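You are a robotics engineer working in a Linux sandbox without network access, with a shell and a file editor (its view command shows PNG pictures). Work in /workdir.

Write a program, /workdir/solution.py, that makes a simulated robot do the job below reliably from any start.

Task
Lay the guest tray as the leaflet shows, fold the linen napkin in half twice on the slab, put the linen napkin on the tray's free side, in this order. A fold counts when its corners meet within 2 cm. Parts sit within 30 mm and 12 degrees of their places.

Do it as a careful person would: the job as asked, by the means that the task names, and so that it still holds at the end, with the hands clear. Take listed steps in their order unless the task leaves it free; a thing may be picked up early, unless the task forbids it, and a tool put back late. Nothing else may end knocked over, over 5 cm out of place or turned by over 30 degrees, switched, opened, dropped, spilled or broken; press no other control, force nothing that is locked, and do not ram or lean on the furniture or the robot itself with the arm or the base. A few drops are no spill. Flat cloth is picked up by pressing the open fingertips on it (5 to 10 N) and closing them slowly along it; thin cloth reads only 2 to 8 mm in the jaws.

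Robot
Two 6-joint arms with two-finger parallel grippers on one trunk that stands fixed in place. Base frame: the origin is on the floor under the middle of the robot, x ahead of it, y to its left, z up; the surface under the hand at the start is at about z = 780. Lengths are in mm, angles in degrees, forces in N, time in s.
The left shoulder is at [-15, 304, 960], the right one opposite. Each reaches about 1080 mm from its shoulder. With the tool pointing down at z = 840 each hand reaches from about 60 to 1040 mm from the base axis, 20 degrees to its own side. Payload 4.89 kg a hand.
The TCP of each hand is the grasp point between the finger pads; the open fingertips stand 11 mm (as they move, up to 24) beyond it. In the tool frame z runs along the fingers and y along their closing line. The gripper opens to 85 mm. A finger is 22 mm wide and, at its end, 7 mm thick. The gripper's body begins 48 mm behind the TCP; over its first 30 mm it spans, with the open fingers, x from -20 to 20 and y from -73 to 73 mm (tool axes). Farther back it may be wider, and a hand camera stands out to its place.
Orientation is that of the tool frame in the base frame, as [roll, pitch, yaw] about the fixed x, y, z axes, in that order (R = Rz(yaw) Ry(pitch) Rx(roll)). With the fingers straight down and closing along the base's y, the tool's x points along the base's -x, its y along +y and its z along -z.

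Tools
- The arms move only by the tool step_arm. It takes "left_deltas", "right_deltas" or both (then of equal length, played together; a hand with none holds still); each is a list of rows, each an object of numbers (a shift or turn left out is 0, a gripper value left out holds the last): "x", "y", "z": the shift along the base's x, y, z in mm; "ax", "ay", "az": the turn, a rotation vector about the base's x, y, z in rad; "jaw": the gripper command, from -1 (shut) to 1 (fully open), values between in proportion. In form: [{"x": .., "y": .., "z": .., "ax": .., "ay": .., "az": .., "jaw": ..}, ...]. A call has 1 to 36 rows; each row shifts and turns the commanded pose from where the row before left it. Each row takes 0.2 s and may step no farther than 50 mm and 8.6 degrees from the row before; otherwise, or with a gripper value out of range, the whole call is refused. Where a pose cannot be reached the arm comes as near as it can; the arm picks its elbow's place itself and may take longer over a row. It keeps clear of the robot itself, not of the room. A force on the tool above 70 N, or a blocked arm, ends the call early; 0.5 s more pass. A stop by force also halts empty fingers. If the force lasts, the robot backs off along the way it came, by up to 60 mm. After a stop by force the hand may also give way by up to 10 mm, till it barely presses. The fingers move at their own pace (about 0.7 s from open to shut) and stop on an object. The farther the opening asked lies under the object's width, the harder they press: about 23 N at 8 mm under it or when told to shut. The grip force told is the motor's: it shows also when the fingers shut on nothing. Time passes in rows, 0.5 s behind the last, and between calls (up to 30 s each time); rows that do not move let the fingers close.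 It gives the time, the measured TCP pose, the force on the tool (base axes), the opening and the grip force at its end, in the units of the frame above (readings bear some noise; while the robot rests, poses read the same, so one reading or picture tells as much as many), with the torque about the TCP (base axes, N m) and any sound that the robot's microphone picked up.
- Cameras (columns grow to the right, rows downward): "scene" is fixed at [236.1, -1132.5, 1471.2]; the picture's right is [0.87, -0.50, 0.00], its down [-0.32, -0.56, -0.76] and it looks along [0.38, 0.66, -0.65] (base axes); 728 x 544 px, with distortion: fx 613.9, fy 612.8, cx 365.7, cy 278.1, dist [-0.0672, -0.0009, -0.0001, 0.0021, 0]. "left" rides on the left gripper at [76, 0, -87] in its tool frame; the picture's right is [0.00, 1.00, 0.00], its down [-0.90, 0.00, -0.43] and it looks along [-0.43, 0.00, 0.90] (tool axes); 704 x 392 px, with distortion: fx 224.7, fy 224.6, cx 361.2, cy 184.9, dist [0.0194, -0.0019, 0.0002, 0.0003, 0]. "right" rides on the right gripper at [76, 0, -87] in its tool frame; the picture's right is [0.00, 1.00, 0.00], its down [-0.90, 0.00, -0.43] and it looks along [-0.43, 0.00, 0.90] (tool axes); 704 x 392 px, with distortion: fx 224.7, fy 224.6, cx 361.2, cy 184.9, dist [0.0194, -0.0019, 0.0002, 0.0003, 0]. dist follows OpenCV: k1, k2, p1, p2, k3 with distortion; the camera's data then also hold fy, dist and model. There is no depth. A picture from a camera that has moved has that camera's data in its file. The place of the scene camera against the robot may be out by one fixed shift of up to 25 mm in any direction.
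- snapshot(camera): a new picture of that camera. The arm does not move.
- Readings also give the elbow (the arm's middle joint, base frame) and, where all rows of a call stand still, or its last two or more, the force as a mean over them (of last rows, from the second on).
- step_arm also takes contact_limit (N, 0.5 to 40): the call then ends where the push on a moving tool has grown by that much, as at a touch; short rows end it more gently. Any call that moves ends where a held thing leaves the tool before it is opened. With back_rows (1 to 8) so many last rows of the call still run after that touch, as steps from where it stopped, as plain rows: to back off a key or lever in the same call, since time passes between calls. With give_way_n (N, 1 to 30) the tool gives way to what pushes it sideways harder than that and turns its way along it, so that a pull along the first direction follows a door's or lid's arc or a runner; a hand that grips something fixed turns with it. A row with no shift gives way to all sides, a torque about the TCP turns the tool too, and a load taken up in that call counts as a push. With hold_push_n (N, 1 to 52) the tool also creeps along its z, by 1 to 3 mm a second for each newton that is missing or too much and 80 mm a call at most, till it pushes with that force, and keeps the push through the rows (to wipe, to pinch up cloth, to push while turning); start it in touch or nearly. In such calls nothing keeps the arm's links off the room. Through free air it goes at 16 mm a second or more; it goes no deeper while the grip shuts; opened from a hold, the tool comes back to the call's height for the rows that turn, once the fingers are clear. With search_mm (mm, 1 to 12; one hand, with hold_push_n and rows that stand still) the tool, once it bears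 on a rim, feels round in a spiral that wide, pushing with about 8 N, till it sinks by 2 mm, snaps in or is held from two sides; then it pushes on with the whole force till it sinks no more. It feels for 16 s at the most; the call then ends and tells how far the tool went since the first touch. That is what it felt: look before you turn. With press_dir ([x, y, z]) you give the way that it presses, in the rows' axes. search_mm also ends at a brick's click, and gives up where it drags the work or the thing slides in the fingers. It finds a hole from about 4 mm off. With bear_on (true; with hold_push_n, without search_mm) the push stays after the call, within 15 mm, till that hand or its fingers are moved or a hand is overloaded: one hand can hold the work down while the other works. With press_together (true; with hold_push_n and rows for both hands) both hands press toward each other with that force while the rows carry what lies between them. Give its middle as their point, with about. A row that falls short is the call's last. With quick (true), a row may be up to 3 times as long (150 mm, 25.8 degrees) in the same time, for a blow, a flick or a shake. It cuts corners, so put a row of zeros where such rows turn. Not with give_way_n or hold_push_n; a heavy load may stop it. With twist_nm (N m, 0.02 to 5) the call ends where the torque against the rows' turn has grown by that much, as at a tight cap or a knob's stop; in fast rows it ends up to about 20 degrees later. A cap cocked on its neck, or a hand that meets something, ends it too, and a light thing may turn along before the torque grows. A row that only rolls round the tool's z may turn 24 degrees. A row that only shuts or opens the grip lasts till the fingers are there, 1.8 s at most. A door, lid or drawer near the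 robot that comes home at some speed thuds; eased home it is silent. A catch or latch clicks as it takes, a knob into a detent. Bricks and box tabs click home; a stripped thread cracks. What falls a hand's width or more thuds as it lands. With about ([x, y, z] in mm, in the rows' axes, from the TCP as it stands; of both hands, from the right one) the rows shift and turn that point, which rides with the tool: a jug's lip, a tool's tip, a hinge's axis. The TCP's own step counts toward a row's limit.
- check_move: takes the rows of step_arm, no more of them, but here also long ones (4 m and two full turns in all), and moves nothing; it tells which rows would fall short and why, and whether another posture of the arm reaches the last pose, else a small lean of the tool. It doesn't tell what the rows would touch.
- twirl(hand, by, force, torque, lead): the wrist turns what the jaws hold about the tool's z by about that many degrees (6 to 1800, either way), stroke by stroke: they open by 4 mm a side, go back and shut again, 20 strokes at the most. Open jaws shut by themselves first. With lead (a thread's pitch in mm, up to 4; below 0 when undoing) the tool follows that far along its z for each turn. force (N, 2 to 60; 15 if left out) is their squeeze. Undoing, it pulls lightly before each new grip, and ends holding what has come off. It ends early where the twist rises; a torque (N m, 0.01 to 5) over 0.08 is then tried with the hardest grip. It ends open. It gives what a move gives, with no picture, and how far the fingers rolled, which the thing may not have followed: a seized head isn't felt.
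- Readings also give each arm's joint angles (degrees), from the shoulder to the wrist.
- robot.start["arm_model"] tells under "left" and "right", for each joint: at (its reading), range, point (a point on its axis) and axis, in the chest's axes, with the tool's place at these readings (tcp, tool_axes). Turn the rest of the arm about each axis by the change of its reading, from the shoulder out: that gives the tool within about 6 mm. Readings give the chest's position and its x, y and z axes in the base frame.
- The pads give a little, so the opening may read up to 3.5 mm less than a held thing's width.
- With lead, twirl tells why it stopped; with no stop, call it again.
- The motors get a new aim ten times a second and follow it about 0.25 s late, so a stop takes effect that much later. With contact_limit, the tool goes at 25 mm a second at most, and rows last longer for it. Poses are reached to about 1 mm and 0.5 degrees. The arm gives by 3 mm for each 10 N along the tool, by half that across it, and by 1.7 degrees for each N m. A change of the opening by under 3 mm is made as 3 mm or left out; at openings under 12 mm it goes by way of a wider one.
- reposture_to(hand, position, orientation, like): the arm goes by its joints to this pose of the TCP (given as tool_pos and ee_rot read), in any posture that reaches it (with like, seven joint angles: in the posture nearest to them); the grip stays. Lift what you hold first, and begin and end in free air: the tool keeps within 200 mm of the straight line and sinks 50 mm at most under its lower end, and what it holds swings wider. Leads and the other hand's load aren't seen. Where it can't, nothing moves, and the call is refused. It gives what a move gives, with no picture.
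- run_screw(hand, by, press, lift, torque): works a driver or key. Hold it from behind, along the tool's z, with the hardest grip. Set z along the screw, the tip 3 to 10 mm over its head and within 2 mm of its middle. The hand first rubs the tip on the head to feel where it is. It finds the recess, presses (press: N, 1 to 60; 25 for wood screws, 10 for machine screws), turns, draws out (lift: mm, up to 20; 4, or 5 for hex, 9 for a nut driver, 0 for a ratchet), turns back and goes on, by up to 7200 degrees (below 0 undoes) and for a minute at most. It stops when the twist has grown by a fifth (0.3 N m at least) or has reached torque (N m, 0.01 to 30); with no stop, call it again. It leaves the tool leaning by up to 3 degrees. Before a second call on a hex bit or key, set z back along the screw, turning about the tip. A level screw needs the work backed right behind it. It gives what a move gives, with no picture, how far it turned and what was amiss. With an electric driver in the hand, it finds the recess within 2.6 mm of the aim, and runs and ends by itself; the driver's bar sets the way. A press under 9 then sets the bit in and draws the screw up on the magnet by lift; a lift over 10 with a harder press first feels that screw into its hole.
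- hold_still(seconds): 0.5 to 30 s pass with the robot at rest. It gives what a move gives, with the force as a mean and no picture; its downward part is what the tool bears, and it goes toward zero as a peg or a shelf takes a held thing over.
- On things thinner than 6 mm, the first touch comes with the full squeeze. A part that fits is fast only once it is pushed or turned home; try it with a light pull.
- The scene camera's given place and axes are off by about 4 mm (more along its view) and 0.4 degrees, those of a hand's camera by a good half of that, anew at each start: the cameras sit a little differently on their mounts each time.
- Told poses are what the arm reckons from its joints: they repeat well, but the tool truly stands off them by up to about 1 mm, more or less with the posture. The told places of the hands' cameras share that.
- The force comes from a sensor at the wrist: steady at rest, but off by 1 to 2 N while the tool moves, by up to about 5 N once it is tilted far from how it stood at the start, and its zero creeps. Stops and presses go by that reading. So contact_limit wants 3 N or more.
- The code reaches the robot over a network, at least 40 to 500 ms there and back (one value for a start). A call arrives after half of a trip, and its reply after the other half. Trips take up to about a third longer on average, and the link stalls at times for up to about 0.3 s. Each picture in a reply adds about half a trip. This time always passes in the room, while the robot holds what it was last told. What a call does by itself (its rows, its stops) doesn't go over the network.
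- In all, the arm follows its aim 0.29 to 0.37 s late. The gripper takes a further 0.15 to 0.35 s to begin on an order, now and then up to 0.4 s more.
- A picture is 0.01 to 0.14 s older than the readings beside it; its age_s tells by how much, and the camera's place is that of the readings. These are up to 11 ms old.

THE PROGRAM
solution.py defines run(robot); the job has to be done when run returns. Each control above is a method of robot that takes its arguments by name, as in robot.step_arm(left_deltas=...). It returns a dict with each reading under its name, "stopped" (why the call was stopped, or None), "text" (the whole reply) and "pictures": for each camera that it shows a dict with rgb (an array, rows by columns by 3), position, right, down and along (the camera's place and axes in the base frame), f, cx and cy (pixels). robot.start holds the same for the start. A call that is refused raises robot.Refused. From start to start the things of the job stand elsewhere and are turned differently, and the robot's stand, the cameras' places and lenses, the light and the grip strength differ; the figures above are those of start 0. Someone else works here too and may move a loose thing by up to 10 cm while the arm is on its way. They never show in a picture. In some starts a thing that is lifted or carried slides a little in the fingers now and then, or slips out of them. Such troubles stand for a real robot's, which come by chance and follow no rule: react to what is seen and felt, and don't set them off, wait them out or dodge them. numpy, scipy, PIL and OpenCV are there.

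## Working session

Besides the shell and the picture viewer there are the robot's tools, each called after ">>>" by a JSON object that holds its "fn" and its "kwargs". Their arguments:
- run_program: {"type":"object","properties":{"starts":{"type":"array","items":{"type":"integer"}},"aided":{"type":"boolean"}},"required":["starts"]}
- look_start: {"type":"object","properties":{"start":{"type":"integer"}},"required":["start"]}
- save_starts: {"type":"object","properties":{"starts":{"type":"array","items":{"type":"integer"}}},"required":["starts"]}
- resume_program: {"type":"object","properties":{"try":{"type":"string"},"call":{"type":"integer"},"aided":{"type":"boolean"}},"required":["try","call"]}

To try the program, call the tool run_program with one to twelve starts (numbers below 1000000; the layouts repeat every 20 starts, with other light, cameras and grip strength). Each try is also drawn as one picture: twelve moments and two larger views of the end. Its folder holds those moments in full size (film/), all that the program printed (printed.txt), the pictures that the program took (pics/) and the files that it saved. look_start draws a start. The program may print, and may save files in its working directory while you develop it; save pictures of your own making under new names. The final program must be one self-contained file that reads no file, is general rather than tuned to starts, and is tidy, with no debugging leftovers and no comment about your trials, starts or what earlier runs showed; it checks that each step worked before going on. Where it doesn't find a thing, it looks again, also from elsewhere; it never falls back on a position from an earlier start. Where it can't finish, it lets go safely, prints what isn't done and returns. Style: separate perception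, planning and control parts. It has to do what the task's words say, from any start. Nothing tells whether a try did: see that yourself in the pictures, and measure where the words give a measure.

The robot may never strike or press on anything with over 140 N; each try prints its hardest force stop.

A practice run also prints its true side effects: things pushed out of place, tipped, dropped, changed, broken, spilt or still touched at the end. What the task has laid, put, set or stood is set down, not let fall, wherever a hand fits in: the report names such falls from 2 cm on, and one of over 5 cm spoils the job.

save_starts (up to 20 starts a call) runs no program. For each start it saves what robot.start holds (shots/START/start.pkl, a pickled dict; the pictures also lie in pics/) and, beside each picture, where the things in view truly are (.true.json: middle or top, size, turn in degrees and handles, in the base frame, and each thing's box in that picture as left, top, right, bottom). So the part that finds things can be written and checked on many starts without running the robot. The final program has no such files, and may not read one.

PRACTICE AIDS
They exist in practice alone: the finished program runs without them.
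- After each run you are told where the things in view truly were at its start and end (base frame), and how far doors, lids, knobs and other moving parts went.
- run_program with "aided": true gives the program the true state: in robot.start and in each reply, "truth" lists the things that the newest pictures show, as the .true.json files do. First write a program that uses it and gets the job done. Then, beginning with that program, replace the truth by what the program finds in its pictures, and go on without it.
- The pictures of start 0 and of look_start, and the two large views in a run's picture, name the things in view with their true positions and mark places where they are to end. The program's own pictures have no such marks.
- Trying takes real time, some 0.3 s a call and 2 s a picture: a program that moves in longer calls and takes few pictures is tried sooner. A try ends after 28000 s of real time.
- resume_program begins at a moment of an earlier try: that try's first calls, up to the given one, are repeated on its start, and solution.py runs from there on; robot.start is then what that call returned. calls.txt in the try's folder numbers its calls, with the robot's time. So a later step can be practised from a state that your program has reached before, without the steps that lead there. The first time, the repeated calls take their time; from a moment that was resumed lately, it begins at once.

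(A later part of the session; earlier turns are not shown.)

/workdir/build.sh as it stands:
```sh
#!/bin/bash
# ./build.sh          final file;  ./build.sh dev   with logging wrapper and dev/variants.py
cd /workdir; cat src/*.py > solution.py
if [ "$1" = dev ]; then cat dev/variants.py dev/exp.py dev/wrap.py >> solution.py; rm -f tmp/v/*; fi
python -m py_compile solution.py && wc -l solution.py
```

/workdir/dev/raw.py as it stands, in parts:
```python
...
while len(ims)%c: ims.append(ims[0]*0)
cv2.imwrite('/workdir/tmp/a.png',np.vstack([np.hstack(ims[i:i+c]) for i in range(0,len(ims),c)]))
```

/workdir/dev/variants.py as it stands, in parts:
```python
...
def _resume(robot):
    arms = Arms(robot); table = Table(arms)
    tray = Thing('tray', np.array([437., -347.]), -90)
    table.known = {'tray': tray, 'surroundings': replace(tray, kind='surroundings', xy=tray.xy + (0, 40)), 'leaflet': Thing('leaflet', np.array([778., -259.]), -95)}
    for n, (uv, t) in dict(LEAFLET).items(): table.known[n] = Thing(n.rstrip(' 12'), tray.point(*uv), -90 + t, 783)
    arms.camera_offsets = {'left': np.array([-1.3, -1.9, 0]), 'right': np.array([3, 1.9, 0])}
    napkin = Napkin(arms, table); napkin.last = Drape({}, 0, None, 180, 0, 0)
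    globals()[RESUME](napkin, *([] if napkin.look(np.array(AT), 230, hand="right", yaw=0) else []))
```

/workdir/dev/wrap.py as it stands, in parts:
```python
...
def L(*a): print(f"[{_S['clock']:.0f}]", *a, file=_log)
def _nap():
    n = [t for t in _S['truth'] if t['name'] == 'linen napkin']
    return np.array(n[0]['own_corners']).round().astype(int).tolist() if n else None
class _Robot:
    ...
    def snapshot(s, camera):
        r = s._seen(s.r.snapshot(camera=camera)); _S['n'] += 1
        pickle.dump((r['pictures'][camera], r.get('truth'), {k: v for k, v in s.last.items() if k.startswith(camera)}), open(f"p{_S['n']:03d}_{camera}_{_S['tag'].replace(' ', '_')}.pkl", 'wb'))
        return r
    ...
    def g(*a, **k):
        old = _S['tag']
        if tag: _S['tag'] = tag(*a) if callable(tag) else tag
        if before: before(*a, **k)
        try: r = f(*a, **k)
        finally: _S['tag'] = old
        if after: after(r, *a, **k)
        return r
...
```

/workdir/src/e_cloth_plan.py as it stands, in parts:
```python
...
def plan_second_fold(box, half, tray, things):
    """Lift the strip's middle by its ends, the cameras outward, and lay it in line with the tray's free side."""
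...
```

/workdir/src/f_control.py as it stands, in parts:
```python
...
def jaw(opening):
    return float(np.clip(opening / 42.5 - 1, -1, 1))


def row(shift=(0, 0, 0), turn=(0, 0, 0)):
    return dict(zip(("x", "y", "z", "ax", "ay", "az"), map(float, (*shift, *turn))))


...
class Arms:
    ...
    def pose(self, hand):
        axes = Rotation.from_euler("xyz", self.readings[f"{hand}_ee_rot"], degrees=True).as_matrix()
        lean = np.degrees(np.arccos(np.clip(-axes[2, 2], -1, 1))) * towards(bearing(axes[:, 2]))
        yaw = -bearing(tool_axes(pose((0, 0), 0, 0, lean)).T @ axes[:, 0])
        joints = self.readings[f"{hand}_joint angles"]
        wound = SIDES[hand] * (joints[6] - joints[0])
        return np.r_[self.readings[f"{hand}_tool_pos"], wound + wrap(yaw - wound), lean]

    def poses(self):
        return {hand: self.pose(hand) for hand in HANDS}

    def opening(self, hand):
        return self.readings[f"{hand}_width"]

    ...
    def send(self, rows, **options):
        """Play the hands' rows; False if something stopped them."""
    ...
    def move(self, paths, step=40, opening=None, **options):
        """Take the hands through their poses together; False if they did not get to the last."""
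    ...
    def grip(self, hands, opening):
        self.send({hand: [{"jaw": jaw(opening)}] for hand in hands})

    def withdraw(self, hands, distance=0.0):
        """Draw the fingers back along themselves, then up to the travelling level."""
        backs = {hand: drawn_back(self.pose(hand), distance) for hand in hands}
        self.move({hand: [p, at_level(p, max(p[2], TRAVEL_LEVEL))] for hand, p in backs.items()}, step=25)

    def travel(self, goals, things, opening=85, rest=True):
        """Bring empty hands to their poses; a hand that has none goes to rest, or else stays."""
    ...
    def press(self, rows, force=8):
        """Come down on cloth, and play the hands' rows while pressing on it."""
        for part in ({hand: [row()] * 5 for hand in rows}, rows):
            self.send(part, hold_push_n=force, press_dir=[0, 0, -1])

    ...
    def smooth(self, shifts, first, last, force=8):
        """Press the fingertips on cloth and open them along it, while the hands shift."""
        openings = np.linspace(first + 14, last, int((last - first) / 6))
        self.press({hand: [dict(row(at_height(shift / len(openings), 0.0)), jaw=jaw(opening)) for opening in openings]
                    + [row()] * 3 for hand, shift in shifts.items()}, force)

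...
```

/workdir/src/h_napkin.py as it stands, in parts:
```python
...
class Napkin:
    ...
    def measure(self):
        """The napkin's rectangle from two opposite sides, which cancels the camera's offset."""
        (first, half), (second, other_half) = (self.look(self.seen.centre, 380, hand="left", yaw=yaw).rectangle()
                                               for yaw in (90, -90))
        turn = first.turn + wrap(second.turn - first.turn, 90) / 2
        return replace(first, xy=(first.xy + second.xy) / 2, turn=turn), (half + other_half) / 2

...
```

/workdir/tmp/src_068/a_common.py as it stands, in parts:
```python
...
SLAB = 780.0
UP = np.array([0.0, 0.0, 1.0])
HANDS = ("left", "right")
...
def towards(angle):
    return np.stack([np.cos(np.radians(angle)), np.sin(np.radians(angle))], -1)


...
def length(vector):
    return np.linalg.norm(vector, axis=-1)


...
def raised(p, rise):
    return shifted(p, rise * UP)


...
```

```bash
cd /workdir
cat >> dev/exp.py <<'E'


def close(arms, hands, w0, w1):
    arms.press({h: [{"jaw": jaw(w)} for w in np.linspace(w0 - 4, w1, int(round((w0 - w1) / 4.5)))] + [row()] * 2 for h in hands})


def strategy(arms, kind):
    if kind == 'S2':
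        close(arms, HANDS, 68, 12)
    else:
        w1, w2 = dict(S1=(14, 42), S3=(27, 55))[kind]
        close(arms, HANDS, 41, w1); yield 'b1'
        for h in HANDS:
            arms.send({h: [row(7 * UP), row(), {"jaw": jaw(w2)}, row(), row(), row(), row(-4 * UP)]})
            arms.send({h: [row()] * 5}, hold_push_n=8, press_dir=[0, 0, -1])
        yield 're'
        close(arms, HANDS, w2, 12)
    arms.send({h: [row(3 * UP), row(), row()] for h in HANDS}); yield 'b2'
    arms.grip(HANDS, 4.2); yield 'clasp'


def lines(s):
    arms = s.arms; _S['tag'] = 'x'
    box, half = s.measure(); d0 = plan_second_fold(box, half, s.table.tray, s.things); ax = towards(box.turn)
    w0 = 68 if KIND == 'S2' else 41
    C = np.array(_nap(), float)[:, :2]; oh = min(HANDS, key=lambda h: length(C.mean(0) - d0.grips[h][:2]))
    L('open hand', oh, box.turn, half)
    for k, (end, off) in enumerate(((0, OFFS[0]), (1, OFFS[1]), (-1, OFFS[2]))):
        C = np.array(_nap(), float)[:, :2]; u = (C - box.xy) @ ax
        shift = off + (0 if not end else u[np.sign(u) == end].mean() - end * 55)
        d = replace(d0, grips={h: (*(np.array(g[:2]) + shift * ax), g[2]) for h, g in d0.grips.items()})
        P = lambda z, w: d.poses(d.middle, SLAB + z, 0, opening=w)
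        arms.travel(P(70, w0), s.things, w0); arms.move({h: [p] for h, p in P(6, w0).items()}, step=20)
        def note(name):
            L('  ', k, name, [(arms.opening(h), arms.readings[h + '_grip_force']) for h in HANDS], ((np.array(_nap(), float)[:, :2] - C) @ ax).round())
            if name in ('b2', 'clasp', 'up', 're'):
                _S['k'] = _S.get('k', 0) + 1
                cv2.imwrite(f"s{_S['k']:02d}_{k}_{name}.jpg", arms.robot.r.snapshot(camera=oh)['pictures'][oh]['rgb'][:, :, ::-1])
        for name in strategy(arms, KIND): note(name)
        arms.move({h: [raised(arms.pose(h), 30)] for h in HANDS}, step=15); note('up')
        if k == 2: break
        arms.move({h: [raised(arms.pose(h), -27)] for h in HANDS}, step=15)
        arms.smooth({h: np.zeros(2) for h in HANDS}, 4, 84, 6); arms.withdraw(HANDS, 30)
E
sed -i "1s/.*/VARIANTS = [dict(KIND=k, OFFS=(3, -3, 0)) for k in ('S2', 'S1', 'S3')]/; 2s/.*/RESUME, SNAP, AT, CAP, VIEWS = 'lines', False, (596., 113.), 430, False/" dev/variants.py; sed -i 's/napkin.look(np.array(AT), 230, hand="right", yaw=0)/napkin.look(np.array(AT), 330)/' dev/variants.py; ./build.sh dev
```

```text
1702 solution.py
```

>>> {"fn": "resume_program", "kwargs": {"try": "047_start62", "call": 83, "aided": true}}

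```text
start 62: the program ran to its end; ended at 302 s after 44 calls; force stops 0; side effects: guest napkin is still touched; picture: runs/073_start62/film.png
truly, at the start (base frame, mm): guest tray middle [437.0, -347.0, 792.0], turned -90.0 degrees; teacup middle [696.0, -632.0, 811.0], turned -34.0 degrees; teacup middle [569.0, -28.0, 811.0], turned -29.0 degrees; creamer middle [690.0, -482.0, 813.0], turned -109.0 degrees; tea saucer middle [395.0, 29.0, 791.0], turned -94.0 degrees; wrapped tea cake middle [663.0, -391.0, 791.0], turned -94.0 degrees; wrapped rice cake middle [654.0, -300.0, 791.0], turned -98.0 degrees; linen napkin middle [330.0, -763.0, 796.0], its own corners [[367.0, -757.0, 781.0], [330.0, -845.0, 781.0], [382.0, -753.0, 801.0], [352.0, -623.0, 781.0]], 27% lying open; slab top [770.0, -250.0, 780.0], turned -90.0 degrees; tray's free side top [390.0, -262.0, 782.0], turned -90.0 degrees; tower post middle [530.0, -990.0, 894.0], turned -90.0 degrees
truly, at the end (base frame, mm): guest tray middle [437.0, -347.0, 792.0], turned -90.0 degrees; teacup middle [696.0, -632.0, 811.0], turned -34.0 degrees; teacup middle [519.0, -239.0, 814.0], turned 91.0 degrees; creamer middle [690.0, -482.0, 813.0], turned -109.0 degrees; tea saucer middle [381.0, -431.0, 794.0], turned -93.0 degrees; wrapped tea cake middle [663.0, -391.0, 791.0], turned -94.0 degrees; wrapped rice cake middle [654.0, -300.0, 791.0], turned -98.0 degrees; linen napkin middle [589.0, 88.0, 792.0], its own corners [[607.0, -55.0, 781.0], [637.0, -5.0, 820.0], [663.0, 206.0, 782.0], [664.0, 210.0, 781.0]], 42% lying open; slab top [770.0, -250.0, 780.0], turned -90.0 degrees; tray's free side top [390.0, -262.0, 782.0], turned -90.0 degrees; leaflet middle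 [874.0, -268.0, 913.0], turned -95.0 degrees; large cup middle [589.0, 458.0, 814.0], turned 58.0 degrees
```

```bash
cd /workdir; grep -v "push\|seen" runs/073_start62/log.txt | cut -c1-200; cat > dev/ridge.py <<'E'
# python dev/ridge.py cols files... : the fingers' gap, enlarged
import sys,cv2,numpy as np
ims=[]
for f in sys.argv[2:]:
    im=cv2.resize(cv2.imread(f)[170:310,290:430],None,fx=2.2,fy=2.2,interpolation=cv2.INTER_CUBIC); im=(255*(im/255.)**0.6).astype(np.uint8); cv2.putText(im,f.split('/')[-2][:3]+'s'+f.split('/')[-2][9:]+' '+f.split('/')[-1][:-4],(3,14),0,0.5,(0,255,255)); ims.append(im)
c=int(sys.argv[1])
while len(ims)%c: ims.append(ims[0]*0)
cv2.imwrite('/workdir/tmp/a.png',np.vstack([np.hstack(ims[i:i+c]) for i in range(0,len(ims),c)]))
E
python dev/ridge.py 3 runs/073_start62/s0*.jpg
```

```text
[0] variant 0 {'KIND': 'S2', 'OFFS': '3_-3_0'} 073_start62
[230] open hand left 90.22100618954441 [136.   67.5]
[246]    0 b2 [(11.5, 0.6), (11.1, 0.1)] [ 24.  28. -27. -28.]
[248]    0 clasp [(6.1, 12.3), (4.4, 3.4)] [ 23.  28. -32. -31.]
[250]    0 up [(3.6, 2.2), (4.4, 2.6)] [ 28.  38. -48. -47.]
[262]   transit room -75 {'right': array([542.6, 181.5, 866.4,   0.2,  15. ,   0.1]), 'left': array([ 639.7,  181.9,  865.7, -179.8,   22. ,    0.1])}
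[263] TEXT left hand out of reach, approached as far as the arm can: row 3 (row 3: the arm would meet the other arm; short by 3.0 mm and 2.0 degrees)
[263]     off 59.5 False {'right': [-4.5, -43.0, 33.3, 0.1, -0.0, 0.0], 'left': [13.9, -46.1, 35.1, 0.3, -26.6, 0.1]}
[264] TEXT left hand out of reach, approached as far as the arm can: row 1 (row 1: the arm would meet the other arm; short by 18.0 mm and 4.0 degrees)
[264]     off 110.1 False {'right': [-3.8, -36.0, 81.5, -0.0, 0.0, -0.0], 'left': [13.8, -46.6, 98.8, 0.2, -26.6, 0.1]}
[273]    1 b2 [(12.4, 0.1), (12.0, 0.1)] [5. 4. 0. 0.]
[275]    1 clasp [(4.4, 0.2), (2.3, 2.5)] [7. 7. 1. 1.]
[276]    1 up [(4.4, 0.1), (2.1, 1.1)] [10. 11. -2. -1.]
[298]    2 b2 [(11.1, 0.4), (11.5, 1.2)] [-22.  15. -28. -29.]
[300]    2 clasp [(3.6, 0.0), (5.7, 6.3)] [-25.  19. -31. -32.]
[302]    2 up [(3.6, 0.1), (5.7, 6.6)] [-24.  20. -35. -35.]
[302] END cpu 2
```

View /workdir/tmp/a.png

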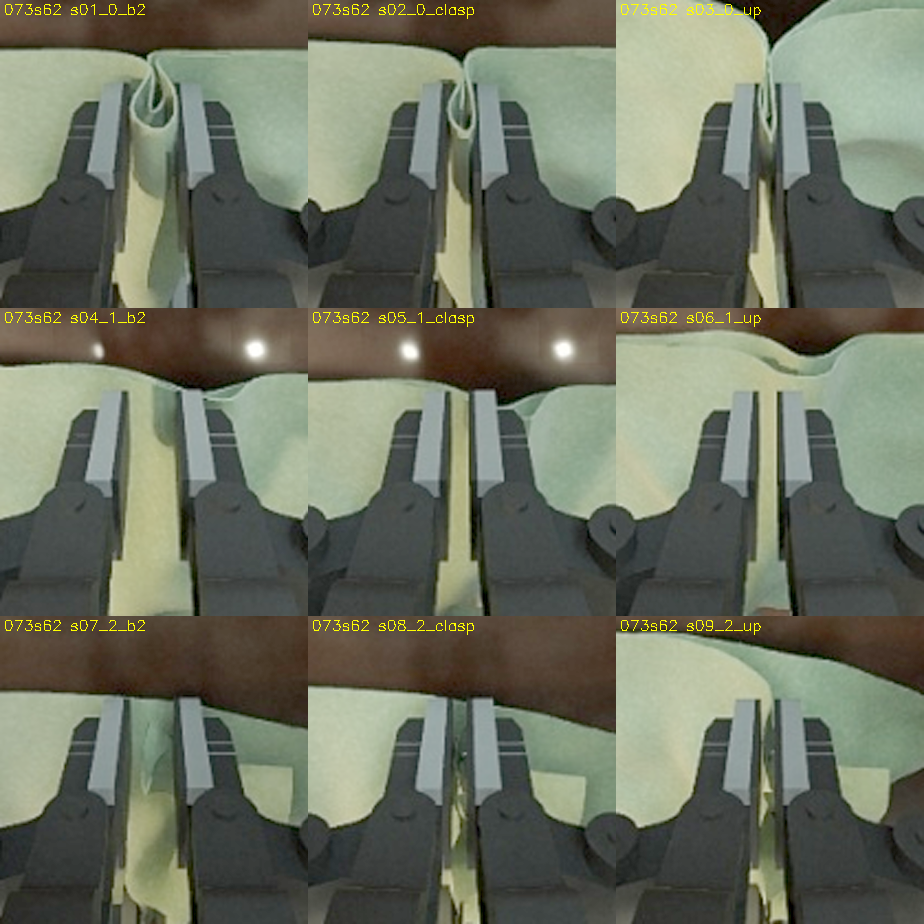

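```bash
cd /workdir; wc -l src/* dev/*.py; cat build.sh
```

```text
   104 src/a_common.py
   220 src/b_perception.py
    95 src/c_cloth_view.py
   246 src/d_planning.py
   227 src/e_cloth_plan.py
   136 src/f_control.py
   222 src/g_tray.py
   232 src/h_napkin.py
    26 dev/arms.py
    47 dev/base0.py
   187 dev/base1.py
     9 dev/big.py
    18 dev/c1.py
    20 dev/c2.py
    18 dev/d1.py
    27 dev/e1.py
    19 dev/e2.py
    67 dev/e3.py
     7 dev/ev.py
    78 dev/exp.py
    90 dev/fold.py
    11 dev/geo.py
    13 dev/grip2.py
    16 dev/k1.py
    12 dev/mont.py
     9 dev/mont2.py
    19 dev/ortho.py
    13 dev/pairs.py
    39 dev/pt.py
     7 dev/raw.py
     8 dev/ridge.py
    21 dev/seq.py
     9 dev/shots.py
    21 dev/st.py
     5 dev/sub.py
    13 dev/tc.py
     7 dev/tc2.py
    24 dev/tk.py
    29 dev/variants.py
   113 dev/wrap.py
     9 dev/zoom.py
  2493 total
#!/bin/bash
# ./build.sh          final file;  ./build.sh dev   with logging wrapper and dev/variants.py
cd /workdir; cat src/*.py > solution.py
if [ "$1" = dev ]; then cat dev/variants.py dev/exp.py dev/wrap.py >> solution.py; rm -f tmp/v/*; fi
python -m py_compile solution.py && wc -l solution.py
```

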